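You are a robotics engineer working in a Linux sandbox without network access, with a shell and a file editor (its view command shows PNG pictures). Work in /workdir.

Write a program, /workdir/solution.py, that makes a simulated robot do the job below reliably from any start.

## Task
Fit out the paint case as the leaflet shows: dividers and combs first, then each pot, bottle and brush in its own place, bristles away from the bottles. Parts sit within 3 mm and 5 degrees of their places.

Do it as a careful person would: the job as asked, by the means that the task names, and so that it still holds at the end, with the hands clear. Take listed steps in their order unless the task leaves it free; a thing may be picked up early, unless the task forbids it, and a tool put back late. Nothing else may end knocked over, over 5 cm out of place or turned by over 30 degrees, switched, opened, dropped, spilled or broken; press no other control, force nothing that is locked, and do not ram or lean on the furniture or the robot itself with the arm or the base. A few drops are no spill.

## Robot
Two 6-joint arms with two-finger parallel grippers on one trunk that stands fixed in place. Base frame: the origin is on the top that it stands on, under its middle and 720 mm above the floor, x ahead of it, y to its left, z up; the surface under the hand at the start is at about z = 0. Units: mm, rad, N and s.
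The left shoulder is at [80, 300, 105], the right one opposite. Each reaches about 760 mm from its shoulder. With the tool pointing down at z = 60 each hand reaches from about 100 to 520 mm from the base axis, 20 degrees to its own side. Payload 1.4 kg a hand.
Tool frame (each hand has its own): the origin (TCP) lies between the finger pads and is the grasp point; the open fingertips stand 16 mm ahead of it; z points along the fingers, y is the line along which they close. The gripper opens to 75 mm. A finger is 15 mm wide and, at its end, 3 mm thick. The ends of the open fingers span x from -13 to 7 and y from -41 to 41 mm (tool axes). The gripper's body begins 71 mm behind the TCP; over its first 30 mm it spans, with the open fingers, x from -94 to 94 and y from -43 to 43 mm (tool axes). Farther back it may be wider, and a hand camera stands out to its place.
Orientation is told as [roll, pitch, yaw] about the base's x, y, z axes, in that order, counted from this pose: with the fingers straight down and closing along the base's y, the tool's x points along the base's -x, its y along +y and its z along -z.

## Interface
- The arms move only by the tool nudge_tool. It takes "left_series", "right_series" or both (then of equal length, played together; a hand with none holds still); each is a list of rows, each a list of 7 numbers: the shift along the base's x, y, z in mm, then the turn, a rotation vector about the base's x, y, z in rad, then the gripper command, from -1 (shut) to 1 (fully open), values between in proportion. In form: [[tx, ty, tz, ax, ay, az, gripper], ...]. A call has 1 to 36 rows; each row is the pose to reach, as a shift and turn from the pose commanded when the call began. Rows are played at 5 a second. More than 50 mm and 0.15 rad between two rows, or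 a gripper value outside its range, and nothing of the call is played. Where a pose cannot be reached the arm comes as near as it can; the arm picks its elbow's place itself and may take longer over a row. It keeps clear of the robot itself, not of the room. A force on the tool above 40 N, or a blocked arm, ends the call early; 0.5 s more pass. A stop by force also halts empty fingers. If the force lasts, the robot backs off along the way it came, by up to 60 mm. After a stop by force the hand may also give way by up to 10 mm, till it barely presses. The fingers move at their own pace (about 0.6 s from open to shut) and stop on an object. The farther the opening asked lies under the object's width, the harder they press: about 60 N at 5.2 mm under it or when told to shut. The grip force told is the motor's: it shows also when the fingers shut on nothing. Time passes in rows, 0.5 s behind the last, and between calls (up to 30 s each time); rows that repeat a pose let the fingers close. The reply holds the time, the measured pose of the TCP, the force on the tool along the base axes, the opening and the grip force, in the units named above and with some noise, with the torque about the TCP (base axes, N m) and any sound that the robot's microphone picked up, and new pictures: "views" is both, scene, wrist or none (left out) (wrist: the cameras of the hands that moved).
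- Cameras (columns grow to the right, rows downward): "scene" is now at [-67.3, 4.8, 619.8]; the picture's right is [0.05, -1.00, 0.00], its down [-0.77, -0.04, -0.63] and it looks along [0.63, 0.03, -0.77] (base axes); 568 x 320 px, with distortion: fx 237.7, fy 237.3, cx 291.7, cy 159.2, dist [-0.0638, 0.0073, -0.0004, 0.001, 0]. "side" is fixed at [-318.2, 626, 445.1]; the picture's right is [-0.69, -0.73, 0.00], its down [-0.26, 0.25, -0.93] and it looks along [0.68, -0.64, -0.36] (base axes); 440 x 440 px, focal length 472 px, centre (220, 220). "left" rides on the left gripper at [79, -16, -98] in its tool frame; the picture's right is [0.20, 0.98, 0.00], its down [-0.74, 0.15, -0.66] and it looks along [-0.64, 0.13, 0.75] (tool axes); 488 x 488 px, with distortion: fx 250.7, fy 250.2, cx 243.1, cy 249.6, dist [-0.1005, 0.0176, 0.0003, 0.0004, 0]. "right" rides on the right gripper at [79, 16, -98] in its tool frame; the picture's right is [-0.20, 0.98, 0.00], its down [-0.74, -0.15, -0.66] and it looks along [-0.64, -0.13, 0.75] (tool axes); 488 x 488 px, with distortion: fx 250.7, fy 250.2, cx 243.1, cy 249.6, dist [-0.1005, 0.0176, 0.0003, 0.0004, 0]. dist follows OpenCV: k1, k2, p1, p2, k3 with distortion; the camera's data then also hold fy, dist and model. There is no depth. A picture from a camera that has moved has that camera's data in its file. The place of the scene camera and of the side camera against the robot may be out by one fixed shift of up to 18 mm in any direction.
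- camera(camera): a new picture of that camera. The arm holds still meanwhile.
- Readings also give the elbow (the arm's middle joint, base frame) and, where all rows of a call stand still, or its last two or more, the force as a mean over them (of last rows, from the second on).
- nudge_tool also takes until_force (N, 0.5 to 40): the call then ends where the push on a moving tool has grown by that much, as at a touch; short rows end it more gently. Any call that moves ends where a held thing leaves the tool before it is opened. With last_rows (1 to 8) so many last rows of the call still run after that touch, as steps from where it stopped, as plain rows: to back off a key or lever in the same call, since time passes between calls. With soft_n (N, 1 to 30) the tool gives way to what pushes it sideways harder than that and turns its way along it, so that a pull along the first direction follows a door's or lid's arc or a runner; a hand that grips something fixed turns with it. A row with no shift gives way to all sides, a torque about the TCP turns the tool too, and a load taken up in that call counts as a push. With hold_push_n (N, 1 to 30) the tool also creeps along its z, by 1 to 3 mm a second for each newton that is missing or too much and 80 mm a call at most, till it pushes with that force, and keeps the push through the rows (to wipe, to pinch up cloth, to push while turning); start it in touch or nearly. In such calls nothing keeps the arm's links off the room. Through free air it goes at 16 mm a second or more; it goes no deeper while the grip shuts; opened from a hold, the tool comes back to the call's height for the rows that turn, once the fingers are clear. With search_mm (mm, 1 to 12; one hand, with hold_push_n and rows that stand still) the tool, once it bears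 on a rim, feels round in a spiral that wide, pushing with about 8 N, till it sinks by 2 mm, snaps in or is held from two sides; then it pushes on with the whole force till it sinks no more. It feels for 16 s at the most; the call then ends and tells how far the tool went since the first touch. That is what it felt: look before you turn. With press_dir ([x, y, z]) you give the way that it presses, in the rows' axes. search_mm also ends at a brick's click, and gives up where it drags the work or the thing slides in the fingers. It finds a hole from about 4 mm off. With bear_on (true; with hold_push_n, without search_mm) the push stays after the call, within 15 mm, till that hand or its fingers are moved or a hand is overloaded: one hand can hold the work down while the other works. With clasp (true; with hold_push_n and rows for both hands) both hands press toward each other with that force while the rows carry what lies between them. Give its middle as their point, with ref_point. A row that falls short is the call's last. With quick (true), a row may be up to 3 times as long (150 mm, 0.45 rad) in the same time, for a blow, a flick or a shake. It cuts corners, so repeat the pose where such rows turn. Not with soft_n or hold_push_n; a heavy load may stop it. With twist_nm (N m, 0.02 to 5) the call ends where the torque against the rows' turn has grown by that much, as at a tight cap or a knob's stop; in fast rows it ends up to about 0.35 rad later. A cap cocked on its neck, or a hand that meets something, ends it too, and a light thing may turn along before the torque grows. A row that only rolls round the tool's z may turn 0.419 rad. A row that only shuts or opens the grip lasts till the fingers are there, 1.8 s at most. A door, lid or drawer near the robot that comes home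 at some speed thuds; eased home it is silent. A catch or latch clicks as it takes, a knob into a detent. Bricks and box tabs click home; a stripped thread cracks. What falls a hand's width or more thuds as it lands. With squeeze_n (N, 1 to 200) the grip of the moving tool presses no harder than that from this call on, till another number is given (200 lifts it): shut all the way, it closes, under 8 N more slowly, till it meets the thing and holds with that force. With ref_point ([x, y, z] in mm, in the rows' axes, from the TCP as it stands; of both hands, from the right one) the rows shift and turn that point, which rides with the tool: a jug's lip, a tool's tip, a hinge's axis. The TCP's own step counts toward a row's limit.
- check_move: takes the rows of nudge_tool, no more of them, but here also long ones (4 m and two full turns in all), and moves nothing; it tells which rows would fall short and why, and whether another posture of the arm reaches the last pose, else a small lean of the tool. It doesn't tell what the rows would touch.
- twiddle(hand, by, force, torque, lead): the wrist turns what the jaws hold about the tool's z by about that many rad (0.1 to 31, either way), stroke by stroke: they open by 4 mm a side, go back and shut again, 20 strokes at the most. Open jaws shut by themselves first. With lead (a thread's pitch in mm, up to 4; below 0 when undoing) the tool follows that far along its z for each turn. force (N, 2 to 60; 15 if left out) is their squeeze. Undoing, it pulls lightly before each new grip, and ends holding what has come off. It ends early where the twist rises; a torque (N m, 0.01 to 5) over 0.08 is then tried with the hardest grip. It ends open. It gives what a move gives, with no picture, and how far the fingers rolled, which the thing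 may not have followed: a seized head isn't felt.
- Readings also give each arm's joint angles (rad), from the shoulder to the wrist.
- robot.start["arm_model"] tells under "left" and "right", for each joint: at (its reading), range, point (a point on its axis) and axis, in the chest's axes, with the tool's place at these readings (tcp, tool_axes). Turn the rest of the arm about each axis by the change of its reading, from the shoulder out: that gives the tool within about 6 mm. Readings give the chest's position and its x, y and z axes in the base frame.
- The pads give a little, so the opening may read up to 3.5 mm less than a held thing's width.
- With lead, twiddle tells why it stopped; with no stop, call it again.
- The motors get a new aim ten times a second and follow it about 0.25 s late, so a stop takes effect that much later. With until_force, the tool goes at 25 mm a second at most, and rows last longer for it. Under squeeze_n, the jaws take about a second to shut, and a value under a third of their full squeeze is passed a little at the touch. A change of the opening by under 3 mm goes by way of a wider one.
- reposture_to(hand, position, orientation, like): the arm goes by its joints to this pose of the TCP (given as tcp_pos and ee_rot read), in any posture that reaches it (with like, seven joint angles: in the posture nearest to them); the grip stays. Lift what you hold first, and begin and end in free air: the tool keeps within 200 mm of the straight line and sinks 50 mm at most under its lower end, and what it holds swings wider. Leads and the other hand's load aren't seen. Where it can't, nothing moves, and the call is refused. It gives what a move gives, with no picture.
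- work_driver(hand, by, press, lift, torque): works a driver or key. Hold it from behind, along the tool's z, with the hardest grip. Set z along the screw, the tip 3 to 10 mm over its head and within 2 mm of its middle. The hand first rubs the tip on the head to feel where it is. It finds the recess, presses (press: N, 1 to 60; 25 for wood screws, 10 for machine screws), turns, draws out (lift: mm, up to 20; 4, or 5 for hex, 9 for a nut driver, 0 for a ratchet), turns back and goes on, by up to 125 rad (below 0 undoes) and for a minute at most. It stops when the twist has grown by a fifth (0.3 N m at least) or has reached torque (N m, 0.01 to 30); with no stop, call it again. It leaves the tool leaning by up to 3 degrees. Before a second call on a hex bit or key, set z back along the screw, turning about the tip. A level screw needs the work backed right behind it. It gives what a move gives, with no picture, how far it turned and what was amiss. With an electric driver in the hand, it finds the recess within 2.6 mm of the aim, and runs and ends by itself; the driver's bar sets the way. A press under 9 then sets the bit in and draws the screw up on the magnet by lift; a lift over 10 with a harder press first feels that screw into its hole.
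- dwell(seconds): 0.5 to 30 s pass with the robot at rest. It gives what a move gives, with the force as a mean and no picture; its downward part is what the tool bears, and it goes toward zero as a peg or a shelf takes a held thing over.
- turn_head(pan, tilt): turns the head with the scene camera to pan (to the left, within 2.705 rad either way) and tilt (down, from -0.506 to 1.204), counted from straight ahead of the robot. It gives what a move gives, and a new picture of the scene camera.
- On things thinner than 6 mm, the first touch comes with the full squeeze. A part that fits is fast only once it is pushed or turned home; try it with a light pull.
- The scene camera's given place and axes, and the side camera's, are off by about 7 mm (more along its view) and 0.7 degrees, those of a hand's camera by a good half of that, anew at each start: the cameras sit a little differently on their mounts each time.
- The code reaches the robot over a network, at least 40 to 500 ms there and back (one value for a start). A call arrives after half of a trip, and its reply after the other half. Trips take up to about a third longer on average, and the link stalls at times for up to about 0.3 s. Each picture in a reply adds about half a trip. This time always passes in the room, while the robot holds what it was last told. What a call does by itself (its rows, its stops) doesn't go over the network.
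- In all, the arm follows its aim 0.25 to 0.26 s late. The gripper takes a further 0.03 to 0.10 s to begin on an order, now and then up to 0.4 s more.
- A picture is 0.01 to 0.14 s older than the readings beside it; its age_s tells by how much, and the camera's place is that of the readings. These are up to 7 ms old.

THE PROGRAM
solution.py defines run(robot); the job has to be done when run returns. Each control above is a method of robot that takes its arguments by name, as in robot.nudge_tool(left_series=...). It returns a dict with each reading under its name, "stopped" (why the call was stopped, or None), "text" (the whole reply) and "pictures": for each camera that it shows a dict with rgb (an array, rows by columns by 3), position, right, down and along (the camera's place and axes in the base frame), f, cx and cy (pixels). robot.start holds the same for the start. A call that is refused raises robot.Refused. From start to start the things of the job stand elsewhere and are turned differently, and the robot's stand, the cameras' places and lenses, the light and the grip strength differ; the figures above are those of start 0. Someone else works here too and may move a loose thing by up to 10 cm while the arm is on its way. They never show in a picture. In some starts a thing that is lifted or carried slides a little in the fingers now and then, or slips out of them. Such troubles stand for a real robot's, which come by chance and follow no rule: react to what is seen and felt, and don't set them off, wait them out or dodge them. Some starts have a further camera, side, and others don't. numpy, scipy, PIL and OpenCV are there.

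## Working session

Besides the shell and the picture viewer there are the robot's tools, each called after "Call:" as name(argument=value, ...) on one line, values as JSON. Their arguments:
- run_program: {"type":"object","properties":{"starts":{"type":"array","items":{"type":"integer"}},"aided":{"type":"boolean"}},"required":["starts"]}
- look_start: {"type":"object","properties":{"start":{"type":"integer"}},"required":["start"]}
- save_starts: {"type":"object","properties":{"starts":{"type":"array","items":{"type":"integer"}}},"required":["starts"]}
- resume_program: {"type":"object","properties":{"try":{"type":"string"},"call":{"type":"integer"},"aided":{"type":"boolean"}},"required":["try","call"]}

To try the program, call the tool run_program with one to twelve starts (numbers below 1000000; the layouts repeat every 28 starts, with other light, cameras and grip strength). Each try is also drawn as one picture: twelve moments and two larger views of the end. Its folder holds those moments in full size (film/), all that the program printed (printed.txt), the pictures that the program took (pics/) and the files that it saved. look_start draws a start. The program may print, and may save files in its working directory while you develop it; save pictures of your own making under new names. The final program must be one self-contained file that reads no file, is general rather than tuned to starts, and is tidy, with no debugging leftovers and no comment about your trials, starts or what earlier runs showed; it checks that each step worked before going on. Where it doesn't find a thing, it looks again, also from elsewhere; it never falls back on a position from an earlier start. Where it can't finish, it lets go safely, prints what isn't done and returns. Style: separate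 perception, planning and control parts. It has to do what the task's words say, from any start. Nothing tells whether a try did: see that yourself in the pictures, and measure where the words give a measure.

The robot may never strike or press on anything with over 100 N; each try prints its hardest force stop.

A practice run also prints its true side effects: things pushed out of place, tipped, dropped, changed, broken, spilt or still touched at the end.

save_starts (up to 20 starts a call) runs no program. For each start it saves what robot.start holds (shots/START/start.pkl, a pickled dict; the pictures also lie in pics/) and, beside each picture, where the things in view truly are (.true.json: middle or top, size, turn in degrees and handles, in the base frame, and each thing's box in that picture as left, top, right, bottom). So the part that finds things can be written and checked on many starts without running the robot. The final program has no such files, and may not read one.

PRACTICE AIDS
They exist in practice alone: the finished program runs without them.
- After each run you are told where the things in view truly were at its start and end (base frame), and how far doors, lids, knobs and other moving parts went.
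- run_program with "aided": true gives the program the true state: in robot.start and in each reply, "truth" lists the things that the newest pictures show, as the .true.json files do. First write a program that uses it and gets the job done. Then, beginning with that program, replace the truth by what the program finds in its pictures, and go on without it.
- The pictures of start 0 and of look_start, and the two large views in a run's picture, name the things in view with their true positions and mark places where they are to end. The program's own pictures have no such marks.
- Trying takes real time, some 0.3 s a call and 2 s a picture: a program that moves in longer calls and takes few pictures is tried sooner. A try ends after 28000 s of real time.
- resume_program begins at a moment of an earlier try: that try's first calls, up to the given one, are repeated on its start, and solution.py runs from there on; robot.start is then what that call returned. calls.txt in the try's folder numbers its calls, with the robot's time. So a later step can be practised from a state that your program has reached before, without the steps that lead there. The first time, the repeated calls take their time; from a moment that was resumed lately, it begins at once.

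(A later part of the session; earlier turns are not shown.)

```bash
cd /workdir; cat src/45_locate.py; cat dev/e9.py; cat dev/off.py
```

```text
# =============================================================================
# Perception: fitting shapes to pictures
# =============================================================================

Sighting = collections.namedtuple("Sighting", "pose edges colour score shown")
NOTHING = Sighting(None, 0.0, 0.0, 0.0, 0.0)

# How well the poses of things are known: deviations along and about their own axes.
BEHIND_CASE = (20, 30, 3, 0.003, 0.02, 0.06)
IN_HAND = (6, 0.3, 7, 0.005, 0.12, 0.006)
AS_GRIPPED = (2.5, 0.3, 2.5, 0.005, 0.015, 0.006)
IN_OTHER_HAND = (5, 5, 4, 0.03, 0.03, 0.03)
IN_SLOT = (3, 1, 1, 0.08, 0.01, 0.02)
IN_PLACE = (2, 2, 3, 0.03, 0.03, 0.02)
NEAR_PLACE = (6, 6, 10, 0.12, 0.08, 0.08)
SEATED = (2.5, 2.5, 0.25, 0.002, 0.002, 0.006)
SETTLED = (5, 5, 3, 0.01, 0.01, 0.03)
AGREED = (2, 2, 2, 0.02, 0.02, 0.02)


def resting_doubt(thing, attitude, shift=10.0, turn=0.08):
    """The deviations of a thing that rests on the table in an attitude."""
    up = np.abs(attitude[2, :3]) > 0.5
    return np.r_[np.where(up, 3, shift), np.where(up, turn, 0.01) * (1, 1, 0.1 if thing.round else 1)]


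def fallen_doubt(thing):
    """The deviations of a part that is lodged any way up."""
    sway = min(0.12, 5 / thing.shape.radius)
    return np.array([4, 4, 4, *((sway, sway, 0.001) if thing.round else (0.12 if thing.flat else 0.001, sway, sway))])


def thinned(count, most):
    return RANDOM.permutation(count)[:most]


def visible_edges(view, shape, pose):
    """The shape's edge points and directions, in its own frame, that the view should show."""
    points, directions = shape.edges(apply(inverse(pose), view.eye))
    placed = apply(pose, points)
    length = view.normals(placed, directions @ pose[:3, :3].T)[2]
    keep = view.sees(placed) & (length * norm(placed - view.eye) > 0.2 * view.focal[0])
    return points[keep], directions[keep]


class Pattern:
    """What a view should show of a shape near a pose: edges, coloured points, and points just outside."""

    def __init__(self, view, shape, pose, most=120):
        self.view, self.pose, self.pivot = view, pose, shape.middle
        eye = apply(inverse(pose), view.eye)
        points, directions = visible_edges(view, shape, pose)
        beside = unit(np.cross(directions, points - eye)) * max(4, 2.5 * norm(shape.middle - eye) / view.focal[0])
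        outside = np.vstack([points + beside, points - beside])
        outside = outside[~shape.hides(eye, 3 * outside - 2 * eye, 1.5) & view.sees(apply(pose, outside))]
        self.outside = outside[thinned(len(outside), most // 2)]
        kept = thinned(len(points), most)
        self.points, self.directions = points[kept], directions[kept]
        facing = {name: own[~shape.hides(eye, own)] for name, own in shape.paint.items()}
        seen = {name: own[view.sees(apply(pose, own))] for name, own in facing.items()}
        total = sum(map(len, seen.values()))
        self.shown = total / max(1, sum(map(len, facing.values())))
        self.paint = {name: (len(own) / total, own[thinned(len(own), most // 2)])
                      for name, own in seen.items() if len(own)}
        self.enough = len(points) >= 12 and len(outside) > 0

    def mistaken(self, twins):
        """Whether the colour of a twin shows more than the shape's own."""
        for name in set(self.paint) & set(twins):
            pixels = self.view.project(apply(self.pose, self.paint[name][1]))
            shares = {twin: look_up(self.view.colour(twin), pixels).mean() for twin in twins}
            return max(shares.values()) > shares[name] + 0.15
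        return False

    def score(self, motions, level):
        """Agreement of edges, of colours, and of the table around, for each motion of the shape in its own frame."""
        view = self.view
        turns = (self.pose[:3, :3] @ Rotation.from_rotvec(motions[:, 3:]).as_matrix()).transpose(0, 2, 1)
        origins = apply(self.pose, motions[:, None, :3] + self.pivot)

        def pixels(points):
            return view.project((points - self.pivot) @ turns + origins)

        def share(maps, at, layers=0):
            return (look_up(maps, at, layers) * view.contains(at, 0)).mean(1)

        at = pixels(self.points)
        along = pixels(self.points + 0.1 * self.directions) - at
        around, colour = pixels(self.outside), np.zeros(len(motions))
        for name, (weight, points) in self.paint.items():
            maps = view.colour(name, level)
            colour += weight * (share(maps, pixels(points)) - 0.5 * share(maps, around))
        return share(view.edges(level), at, layer_of(along)), colour, 0.3 * share(view.colour("grey", level), around)


def search(view, shape, pose, doubt, tint, modes=6):
    """The likeliest few motions (own frame) of a shape whose pose is known to within doubt, best first."""
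    pattern = Pattern(view, shape, pose)
    if not pattern.enough:
        return []
    pixels_per_mm = view.focal[0] / np.median(norm(apply(pose, pattern.points) - view.eye))
    lever = np.r_[np.ones(3), np.full(3, 0.6 * shape.radius)]
    blur = (doubt * lever).max() * pixels_per_mm

    def merit(steps, step):
        level = int(np.clip(np.log2(max(step * blur, 1) / 1.5), 0, LEVELS - 1))
        return (1, tint, tint) @ np.array(pattern.score(steps * doubt, level)) - 0.008 * (steps ** 2).sum(1)

    steps = 1.2 * RANDOM.normal(size=(int(np.clip(blur * 80, 200, 1500)), 6))
    steps, best = steps[np.argsort(-merit(steps, 0.3))], []
    while len(steps) and len(best) < modes:
        best.append(steps[0])
        steps = steps[norm((steps - steps[0]) * doubt * lever) * pixels_per_mm > max(0.5 * blur, 3)]
    best, step = np.array(best), 0.45
    while True:
        stride = np.minimum(step * blur / pixels_per_mm / (doubt * lever), 0.6)
        tries = best[:, None] + stride * RANDOM.normal(size=(len(best), 90, 6)) * np.linspace(0, 1.2, 90)[:, None]
        merits = merit(tries.reshape(-1, 6), step).reshape(len(best), -1)
        order = np.argsort(-merits.max(1))[:max(2, len(best) - 1)]
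        best, step = tries[np.arange(len(best)), merits.argmax(1)][order], step * 0.6
        if step * blur < 0.6:
            return best[:2] * doubt


def edge_step(view, placed, directions, reach, basis, rising=False):
    """How edge points move across the picture with a twist in the basis, how far they should, and their weights."""
    pixels, normals, _ = view.normals(placed, directions)
    offsets, strength = find_edges(view.tone, pixels, normals, reach, rising)
    slope = np.stack([((view.project(placed + 0.01 * axis) - pixels) * normals).sum(1) / 0.01
                      for axis in basis[:3, :3].T], 1)
    rates = np.c_[slope, np.cross(apply(inverse(basis), placed), slope)]
    return rates, offsets, strength / (strength + 5) * view.contains(pixels)


def robust_step(rates, offsets, weights, motion, doubt, reach):
    """The change of a motion that fits the edges, with the motion's size held by its doubt."""
    step = np.zeros(len(motion))
    for scale in (0.7, 0.4, 0.3, 0.3):
        trust = weights / (1 + ((offsets - rates @ step) / max(0.6, reach * scale)) ** 2) ** 2
        step = np.linalg.solve((rates.T * trust) @ rates + np.diag(doubt ** -2.0),
                               (rates.T * trust) @ offsets - motion / doubt ** 2)
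    return step


def fit(view, shape, pose, doubt, tint, motion):
    """Draws the shape's edges onto the picture's, beginning with a motion from the pose."""
    for reaches in ((4, 3, 3), (2.5, 2, 2, 1.5)):
        points, directions = visible_edges(view, shape, pose @ twist(motion, shape.middle))
        if len(points) < 12:
            return NOTHING
        for reach in reaches:
            now = pose @ twist(motion, shape.middle)
            basis = frame(apply(now, shape.middle), pose[:3, :3])
            rates, offsets, weights = edge_step(view, apply(now, points), directions @ now[:3, :3].T, reach, basis)
            motion = motion + robust_step(rates, offsets, weights, motion, doubt, reach)
    now = pose @ twist(motion, shape.middle)
    pattern = Pattern(view, shape, now, 400)
    if not pattern.enough or tint and pattern.mistaken(shape.twins):
        return NOTHING
    clear, colour, alone = np.ravel(pattern.score(np.zeros((1, 6)), 0))
    fresh = view.is_fresh(*view.normals(apply(now, points), directions @ now[:3, :3].T)[:2])
    edges = np.mean(fresh * (weights > 0) * (np.abs(offsets) < 1)) / max(fresh.mean(), 0.75)
    score = clear + 0.5 * edges + tint * (colour + alone - 0.7 * (1 - pattern.shown))
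    return Sighting(now, edges, colour, score - 0.008 * ((motion / doubt) ** 2).sum(), pattern.shown)


def locate(view, shape, pose, doubt, tint=1.0):
    """The best sighting of a shape near a pose.

    doubt holds the six deviations in the shape's own frame; tint is how much colours count beside edges.
    """
    doubt = np.asarray(doubt, float)
    motions = [np.zeros(6), *search(view, shape, pose, doubt, tint)]
    return best_of([fit(view, shape, pose, doubt, tint, motion) for motion in motions])


def support(view, shape, pose):
    """By how much length in the picture the edges of a shape that show outweigh those that should and don't."""
    points, directions = visible_edges(view, shape, pose)
    pixels, normals, length = view.normals(apply(pose, points), directions @ pose[:3, :3].T)
    offsets, strength = find_edges(view.tone, pixels, normals, 2)
    return np.where((strength > 2) & (np.abs(offsets) < 0.8), 1, -1) @ (length * view.is_fresh(pixels, normals))


def best_of(sightings):
    return max([NOTHING, *sightings], key=lambda sighting: sighting.score)


def main_colour(shape):
    return max(shape.paint, key=lambda name: len(shape.paint[name]))


def slid(view, thing, sighting):
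    """Corrects the sighting of a brush lengthwise, where its edges tell little, by where its handle's colour shows."""
    if thing.kind != "brush" or sighting.pose is None:
        return sighting
    shape, xs, slides = thing.shape, np.arange(-140, 141), np.arange(-70, 71)
    points = apply(sighting.pose, np.outer(xs + np.mean(HANDLE), X))
    seen, shown = view.sees(points), look_up(view.colour(main_colour(shape), 2), view.project(points))
    middle = seen & (np.abs(xs) < 45)
    evidence = seen * (np.minimum(shown / max(0.25, shown @ middle / max(1, middle.sum())), 1) - 0.5)
    merits = (np.abs(xs - slides[:, None]) < np.ptp(HANDLE) / 2) @ evidence
    slide = slides[np.argmax(merits - 0.03 * np.abs(slides) - 3 * (slides != 0))]
    if not slide:
        return sighting
    either_way = [twist(np.r_[slide * X, turn * Z], np.mean(HANDLE) * X) for turn in (0, np.pi)]
    same_way, other_way = (locate(view, shape, sighting.pose @ motion, IN_PLACE) for motion in either_way)
    best = best_of([sighting, same_way])
    return other_way if other_way.score > best.score + 0.25 else best


def hunches(view, shape, height, turns, area, count=16):
    """Poses on the table, within an area ((x0, x1), (y0, y1)), where the shape's colour has its footprint."""
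    cell = 4.0
    colour = main_colour(shape)
    painted = shape.paint[colour]
    middle, tall = (painted.min(0) + painted.max(0)) / 2, np.ptp(painted[:, 2])
    xs, ys = (np.arange(*span, cell) for span in area)
    points = grid(xs, ys, [height + middle[2]])
    pixels, seen = view.project(points).reshape(len(xs), len(ys), 2), view.sees(points).reshape(len(xs), len(ys))
    match = seen * sample(view.colour(colour)[0], pixels)
    grey = np.where(seen, sample(view.colour("grey")[0], pixels), np.float32(0.5))
    smear = 10 + 0.4 * tall
    reach = int((norm(np.ptp(painted[:, :2], axis=0)) / 2 + smear + 14) / cell)
    around = grid(*[np.arange(-reach, reach + 1) * cell] * 2)
    footprint = cKDTree((painted - middle)[:, :2])
    yaws = np.arange(0, np.pi, np.clip(12 / shape.radius, 0.08, 0.3)) if turns <= 2 else np.zeros(1)
    scores = []
    for yaw in yaws:
        beyond = footprint.query(around @ rot(yaw * Z)[:2, :2])[0].reshape(2 * reach + 1, -1)
        inner, outer = (mask / mask.sum() for mask in (beyond < 7, (beyond > smear) & (beyond < smear + 14)))
        filled = cv2.filter2D(match, -1, inner - 0.5 * outer, borderType=cv2.BORDER_CONSTANT)
        scores.append(filled * np.maximum(0.1 + cv2.filter2D(grey, -1, outer - 0.4 * inner), 0.02))
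    scores, found = np.array(scores), []
    least = max(0.02, 0.2 * scores.max())
    while len(found) < count and scores.max() > least:
        k, i, j = np.unravel_index(scores.argmax(), scores.shape)
        found.append((xs[i], ys[j], yaws[k]))
        near = np.hypot(xs[:, None] - xs[i], ys - ys[j]) < max(25, 0.4 * shape.radius)
        scores[np.abs(np.sin(yaws - yaws[k])) < 0.45] *= ~near
    return [planar(x, y, yaw + flip, height) @ planar(*-middle[:2])
            for x, y, yaw in found for flip in ((0, np.pi) if turns == 1 else (0,))]


def likeliest(view, shape, poses, doubt, count):
    """Sightings from the few most promising of many rough poses."""
    def promise(pose):
        pattern = Pattern(view, shape, pose, 50)
        if not pattern.enough:
            return 0.0
        return sum(pattern.score(RANDOM.normal(size=(300, 6)) * doubt, 1)).max() + 0.7 * pattern.shown

    return [locate(view, shape, pose, doubt) for pose in sorted(poses, key=promise, reverse=True)[:count]]


def hunt(view, clues, shape, thing, area, attitude=SAME):
    """Sightings of a thing's shape at rest anywhere in an area of the table. Hunches come from the view clues."""
    laid = Group([(shape, attitude)])
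    height, turns = thing.resting(attitude, 0, 0, 0)[2, 3], thing.turns if attitude is SAME else 1
    poses = [pose @ attitude for pose in hunches(clues, laid, height, turns, area)]
    return likeliest(view, shape, poses, resting_doubt(thing, attitude, 7, 0.1), 4)


# =============================================================================
# Perception: a part that lies any way up
# =============================================================================

ASPECTS = np.unique(unit(grid(*[np.arange(-1.5, 2)] * 3)).round(6), axis=0) @ rot((0.1, 0.15, 0.2))
CHANCE = (0.22, 0.28, 0.3, 0.3)  # how clear an edge may look by chance, at each level of sharpness


@functools.cache
def aspects(shape, count=64):
    """The shape's edges from each of the aspects: points about its middle, and directions scaled by their share."""
    rows = []
    for way in ASPECTS:
        points, directions = shape.edges(shape.middle + 220 * way)
        kept = np.resize(thinned(len(points), count), count)
        rows.append((points[kept] - shape.middle, directions[kept] * len(points) / count))
    return np.array(rows, np.float32).transpose(1, 0, 2, 3)


class Swarm:
    """Many guesses at the pose of a part within an area. They climb towards the edges in several views."""

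    CELL = 5.0

    def __init__(self, views, part, area):
        self.views, self.part, self.shape = views, part, part.shape
        axes = [np.arange(*span, self.CELL) for span in (*area, (2, 100))]
        self.cells, self.counts = grid(*axes), [len(axis) for axis in axes]
        self.seen = [np.r_[view.sees(self.cells), False] for view in views]
        clues = [np.where(seen[:-1], look_up(self.clue(view), view.project(self.cells)), 0.12)
                 for view, seen in zip(views, self.seen)]
        self.clues = np.r_[np.prod(clues, 0) ** (1 / len(views)), 0] * np.any(self.seen, 0)

    def clue(self, view):
        """Where the part may show in a view. Wood is told from wood by its edges."""
        if self.part.flat:
            return 0.02 + view.busy()
        return (0.03 + view.colour(main_colour(self.shape), 2)) * (0.4 + view.busy())

    def cell_of(self, points):
        index = np.rint((points - self.cells[0]) / self.CELL).astype(int)
        index[..., 2] = np.maximum(index[..., 2], 0)
        inside = ((index >= 0) & (index < self.counts)).all(-1)
        return np.where(inside, index @ (self.counts[1] * self.counts[2], self.counts[2], 1), -1)

    def scatter(self, count):
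        """Guesses that cover the clues well, and mostly rest on the table or in the case."""
        painted = self.shape.paint[main_colour(self.shape)] - self.shape.middle
        attitudes = Rotation.from_matrix([pose[:3, :3] for pose in (*self.part.attitudes, ROLLED[3])])
        tilts = RANDOM.normal(size=(count, 3)) * RANDOM.choice((0.02, 0.12, 0.4), (count, 1))
        turns = (Rotation.from_rotvec(RANDOM.uniform(-np.pi, np.pi, (count, 1)) * Z) * Rotation.from_rotvec(tilts)
                 * attitudes[RANDOM.integers(len(attitudes), size=count)]).as_matrix()
        chances = self.clues[:-1] ** 3
        middles = RANDOM.choice(self.cells, count, p=chances / chances.sum()) + 3 * RANDOM.normal(size=(count, 3))
        middles -= (turns @ RANDOM.choice(painted, count)[..., None])[..., 0]
        depths = -(turns[:, 2] @ (self.shape.corners - self.shape.middle).T).min(1)
        middles[:, 2] = depths + RANDOM.choice((0, FLOOR, 27, RIM), count, p=(0.45, 0.35, 0.08, 0.12))
        cover = self.clues[self.cell_of(middles[:, None] + RANDOM.choice(painted, 16) @ turns.transpose(0, 2, 1))]
        kept = np.argsort(-np.sqrt(cover).mean(1))[:count // 8]
        return middles[kept], turns[kept]

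    def nearby(self, count):
        """Guesses for a part that has only been pushed aside from where it was thought to be."""
        pose = self.part.pose
        middles = apply(pose, self.shape.middle) + RANDOM.normal((0, 0, -3), (45, 45, 7), (count, 3))
        turns = Rotation.from_rotvec(RANDOM.normal(0, (0.04, 0.04, 0.2), (count, 3))).as_matrix() @ pose[:3, :3]
        return middles, turns

    def evidence(self, middles, turns, level):
        """For each guess, by how much length in the pictures its edges show better than by chance."""
        total = np.zeros(len(middles))
        for view, seen in zip(self.views, self.seen):
            aspect = (((view.eye - middles)[:, None] @ turns)[:, 0] @ ASPECTS.T).argmax(1)
            points, directions = aspects(self.shape)[:, aspect] @ turns.transpose(0, 2, 1)
            points += middles[:, None]
            pixels = view.project(points)
            along = (view.project(points + 0.02 * directions) - pixels) / 0.02
            clear = look_up(view.edges(level), pixels, layer_of(along)) - CHANCE[level]
            total += (clear * norm(along) * seen[self.cell_of(points)]).sum(1)
        return total

    def climb(self, middles, turns, stride, tries, level, kept):
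        """Lets each guess try some steps and take the best; gives the best of the guesses that result."""
        lever = np.maximum(norm(self.shape.size * (1 - np.eye(3))) / 2, 16)
        best = self.evidence(middles, turns, level)
        for _ in range(tries):
            steps = RANDOM.normal(size=(len(middles), 6)) * stride * RANDOM.uniform(0.2, 1.2, (len(middles), 1))
            moved, turned = middles + steps[:, :3], turns @ Rotation.from_rotvec(steps[:, 3:] / lever).as_matrix()
            merit = self.evidence(moved, turned, level)
            better = merit > best
            middles[better], turns[better], best[better] = moved[better], turned[better], merit[better]
        order = np.argsort(-best)[:kept]
        return middles[order], turns[order]

    def poses(self, hints):
        """The best guesses, some for each half turn, as those differ little. The hints join them on the way."""
        if not self.clues.any():
            return []
        middles, turns = self.scatter(100000)
        if self.part.known:
            middles, turns = map(np.concatenate, zip((middles, turns), self.nearby(4000)))
        for stage in ((0, 0, 3, 2000), (5, 6, 3, 600), (4, 12, 2, 150), (3, 30, 2, 30)):
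            middles, turns = self.climb(middles, turns, *stage)
        middles = np.array([*middles, *(apply(pose, self.shape.middle) for pose in hints)])
        turns = np.array([*turns, *(pose[:3, :3] for pose in hints)])
        for stage in ((3, 25, 2, 24), (2, 40, 1, 10), (1, 40, 1, 4)):
            middles, turns = self.climb(middles, turns, *stage)
        flips = [rot(np.pi * axis) for axis in (0 * X, X, Y, Z)[:2 if self.part.turns > 1 else 4]]
        guesses = [self.climb(*self.climb(middles.copy(), turns @ flip, 2, 40, 1, 4), 1, 40, 1, 3) for flip in flips]
        return [frame(middle, turn) @ frame(-self.shape.middle) for group in guesses for middle, turn in zip(*group)]
def near_spot(job, part, source, dice):
    "a free spot on the table within 100 mm of where it was"
    planner = MovePlanner(job.world, [part.holder], part); solids = [(s, inverse(p)) for s, p in job.world.solids([part])]
    for k in range(3000):
        r = 100 + k / 30; d = dice.uniform(-r, r, 2)
        if norm(d) > r: continue
        spot = planar(*(source[:2, 3] + d), heading(source) + dice.uniform(-.4, .4), part.rest); bulk = apply(spot, part.bulk)
        if all(s.distance(apply(b, bulk)).min() > 8 for s, b in solids):
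            lowest = apply(spot @ part.grip, planner.room(part.holder, part.grip).points)[:, 2].min()
            cost, pose = planner.standing(part.holder, part.grip, raised(spot, np.clip(2 - lowest, 0, 9)))
            if cost < 5: return pose
def displace(job, part, dice, mode):
    part.place = job.world.free_places(part)[0]
    plan = job.pick(part); holder, seat = part.origin
    if mode == 'A':
        motion = dice.uniform(-1, 1, 3) * (42, 8, .22)
        pose = raised(levelled(plan.source, plan.source[2, 3]) @ planar(*motion) @ inverse(levelled(plan.source, plan.source[2, 3])) @ plan.source, 4)
    else:
        pose = near_spot(job, part, plan.source, dice)
    job.set_down(part, pose)
    note('DISPLACED', part.name, mode, apply(part.pose, part.shape.middle), difference(plan.source, part.pose) * DEG)
    part.holder, part.seat, part.sure = holder, seat, True
def run(robot):
    job = begin(robot); dice = np.random.default_rng(int(abs(sum(robot.start['left_tcp_pos'])) * 1000 + robot.start['pictures']['scene']['rgb'].sum()))
    try:
        job.prepare(); checkpoint('prepared')
        todo = [('long divider', dice.choice(['', 'B'])), ('short divider 1', 'B'), ('short divider 3', 'B'), ('comb 1', ''), ('comb 2', ''), ('black brush', 'A'), ('red brush', dice.choice(['A', 'B']))]
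        for name, mode in todo:
            part = next(p for p in job.world.parts if p.name == name)
            try:
                if mode: displace(job, part, dice, mode)
            except Trouble as t: note('DISPLACING FAILED', t); job.recover(False)
            try: job.fit(part)
            except Trouble as t: note('ESCAPED', t)
            note('RESULT', name, part.fitted); print(name, mode, part.fitted)
        job.review()
    except Exception: traceback.print_exc()
    dump(); print('calls', CALLS[0], 'wall %.0f' % (time.time() - T0))
# offline replay helpers
exec(open('dev/lib.py').read())
OFFLINE=True; exec(open('dev/hooks.py').read()); locate=_locate; Arm.look=_look
def note(*a): pass
class Dummy:
    Refused=Exception
    def __init__(s,start): s.start=start
class Run:
    def __init__(s,name):
        s.dir=sorted(glob.glob('/workdir/runs/'+name+'*'),key=len)[0] if not os.path.isdir('/workdir/runs/'+name) else '/workdir/runs/'+name
        s.L=pickle.load(open(s.dir+'/log.pkl','rb')); s.R={c:r for c,n,k,r in s.L['replies']}; s.K={c:(n,k) for c,n,k,r in s.L['replies']}
        s.shots=[c for c,n,kw,r in s.L['replies'] if r['pictures'] and n!='start']
        s.files=sorted((f for f in glob.glob(s.dir+'/pics/*.png') if not f.split('/')[-1].startswith('000_')),key=lambda f:int(f.split('/')[-1].split('_')[0]))[-len(s.shots):]
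        s.looks={c:(h,st) for c,h,st in s.L['looks']}
        s.job=Job(Dummy(pickle.load(open('/workdir/shots/0/start.pkl','rb')))); JOB[0]=s.job
    def picture(s,c):
        p=dict(next(iter(s.R[c]['pictures'].values()))); p['rgb']=np.ascontiguousarray(cv2.imread(s.files[s.shots.index(c)])[...,::-1]); return p
    def at(s,c):
        h,st=s.looks[c]; restore(s.job,pickle.loads(pickle.dumps(st))); arm=s.job.arms[HANDS.index(h)]; arm.picture=lambda: s.picture(c)
        return s.job,arm,arm.look()
    def q(s,c,h):
        while h+'_tcp_pos' not in s.R[c]: c-=1
        return joint_angles(readpose(s.R[c],h),h)
def state(run,tag):
    "the job at the checkpoint with that tag"
    d='/workdir/runs/'+run
    c=[l.split()[0] for l in open(d+'/log.txt') if 'checkpoint '+tag in l][-1]
    job=Job(Dummy(pickle.load(open('/workdir/shots/0/start.pkl','rb')))); JOB[0]=job; restore(job,d+'/state_%s.pkl'%c); return job
def named(job,n): return next(t for t in job.world.things if t.name==n)
def culprit(room,q):
    joints = chain(q, room.arm.hand)[1]
    links = np.vstack([np.linspace(joints[2], joints[3], 5), joints[4]])
    points = np.vstack([apply(room.arm.calibration.tool(q), room.points), links]); radii = np.r_[room.radii, [42.0] * len(links)]
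    out=[((points[:,2]-radii).min(),'table',int((points[:,2]-radii).argmin()))]
    names={id(t.shape):t.name for t in JOB[0].world.things}|{id(TRUNK):'trunk',id(WALL):'wall'}
    for shape,back in room.solids:
        own=shape is SHOULDER[room.arm.hand]
        d=shape.distance(apply(back,points))-radii
        if own: d=d[:-len(links)]
        out.append((d.min(),names.get(id(shape),'own shoulder' if own else 'other arm'),int(d.argmin())))
    d,n,i=min(out); return '%.1f %s %s'%(d,n,'cam' if i<4 else 'link' if i>=len(room.points) else room.points[i].round())
```

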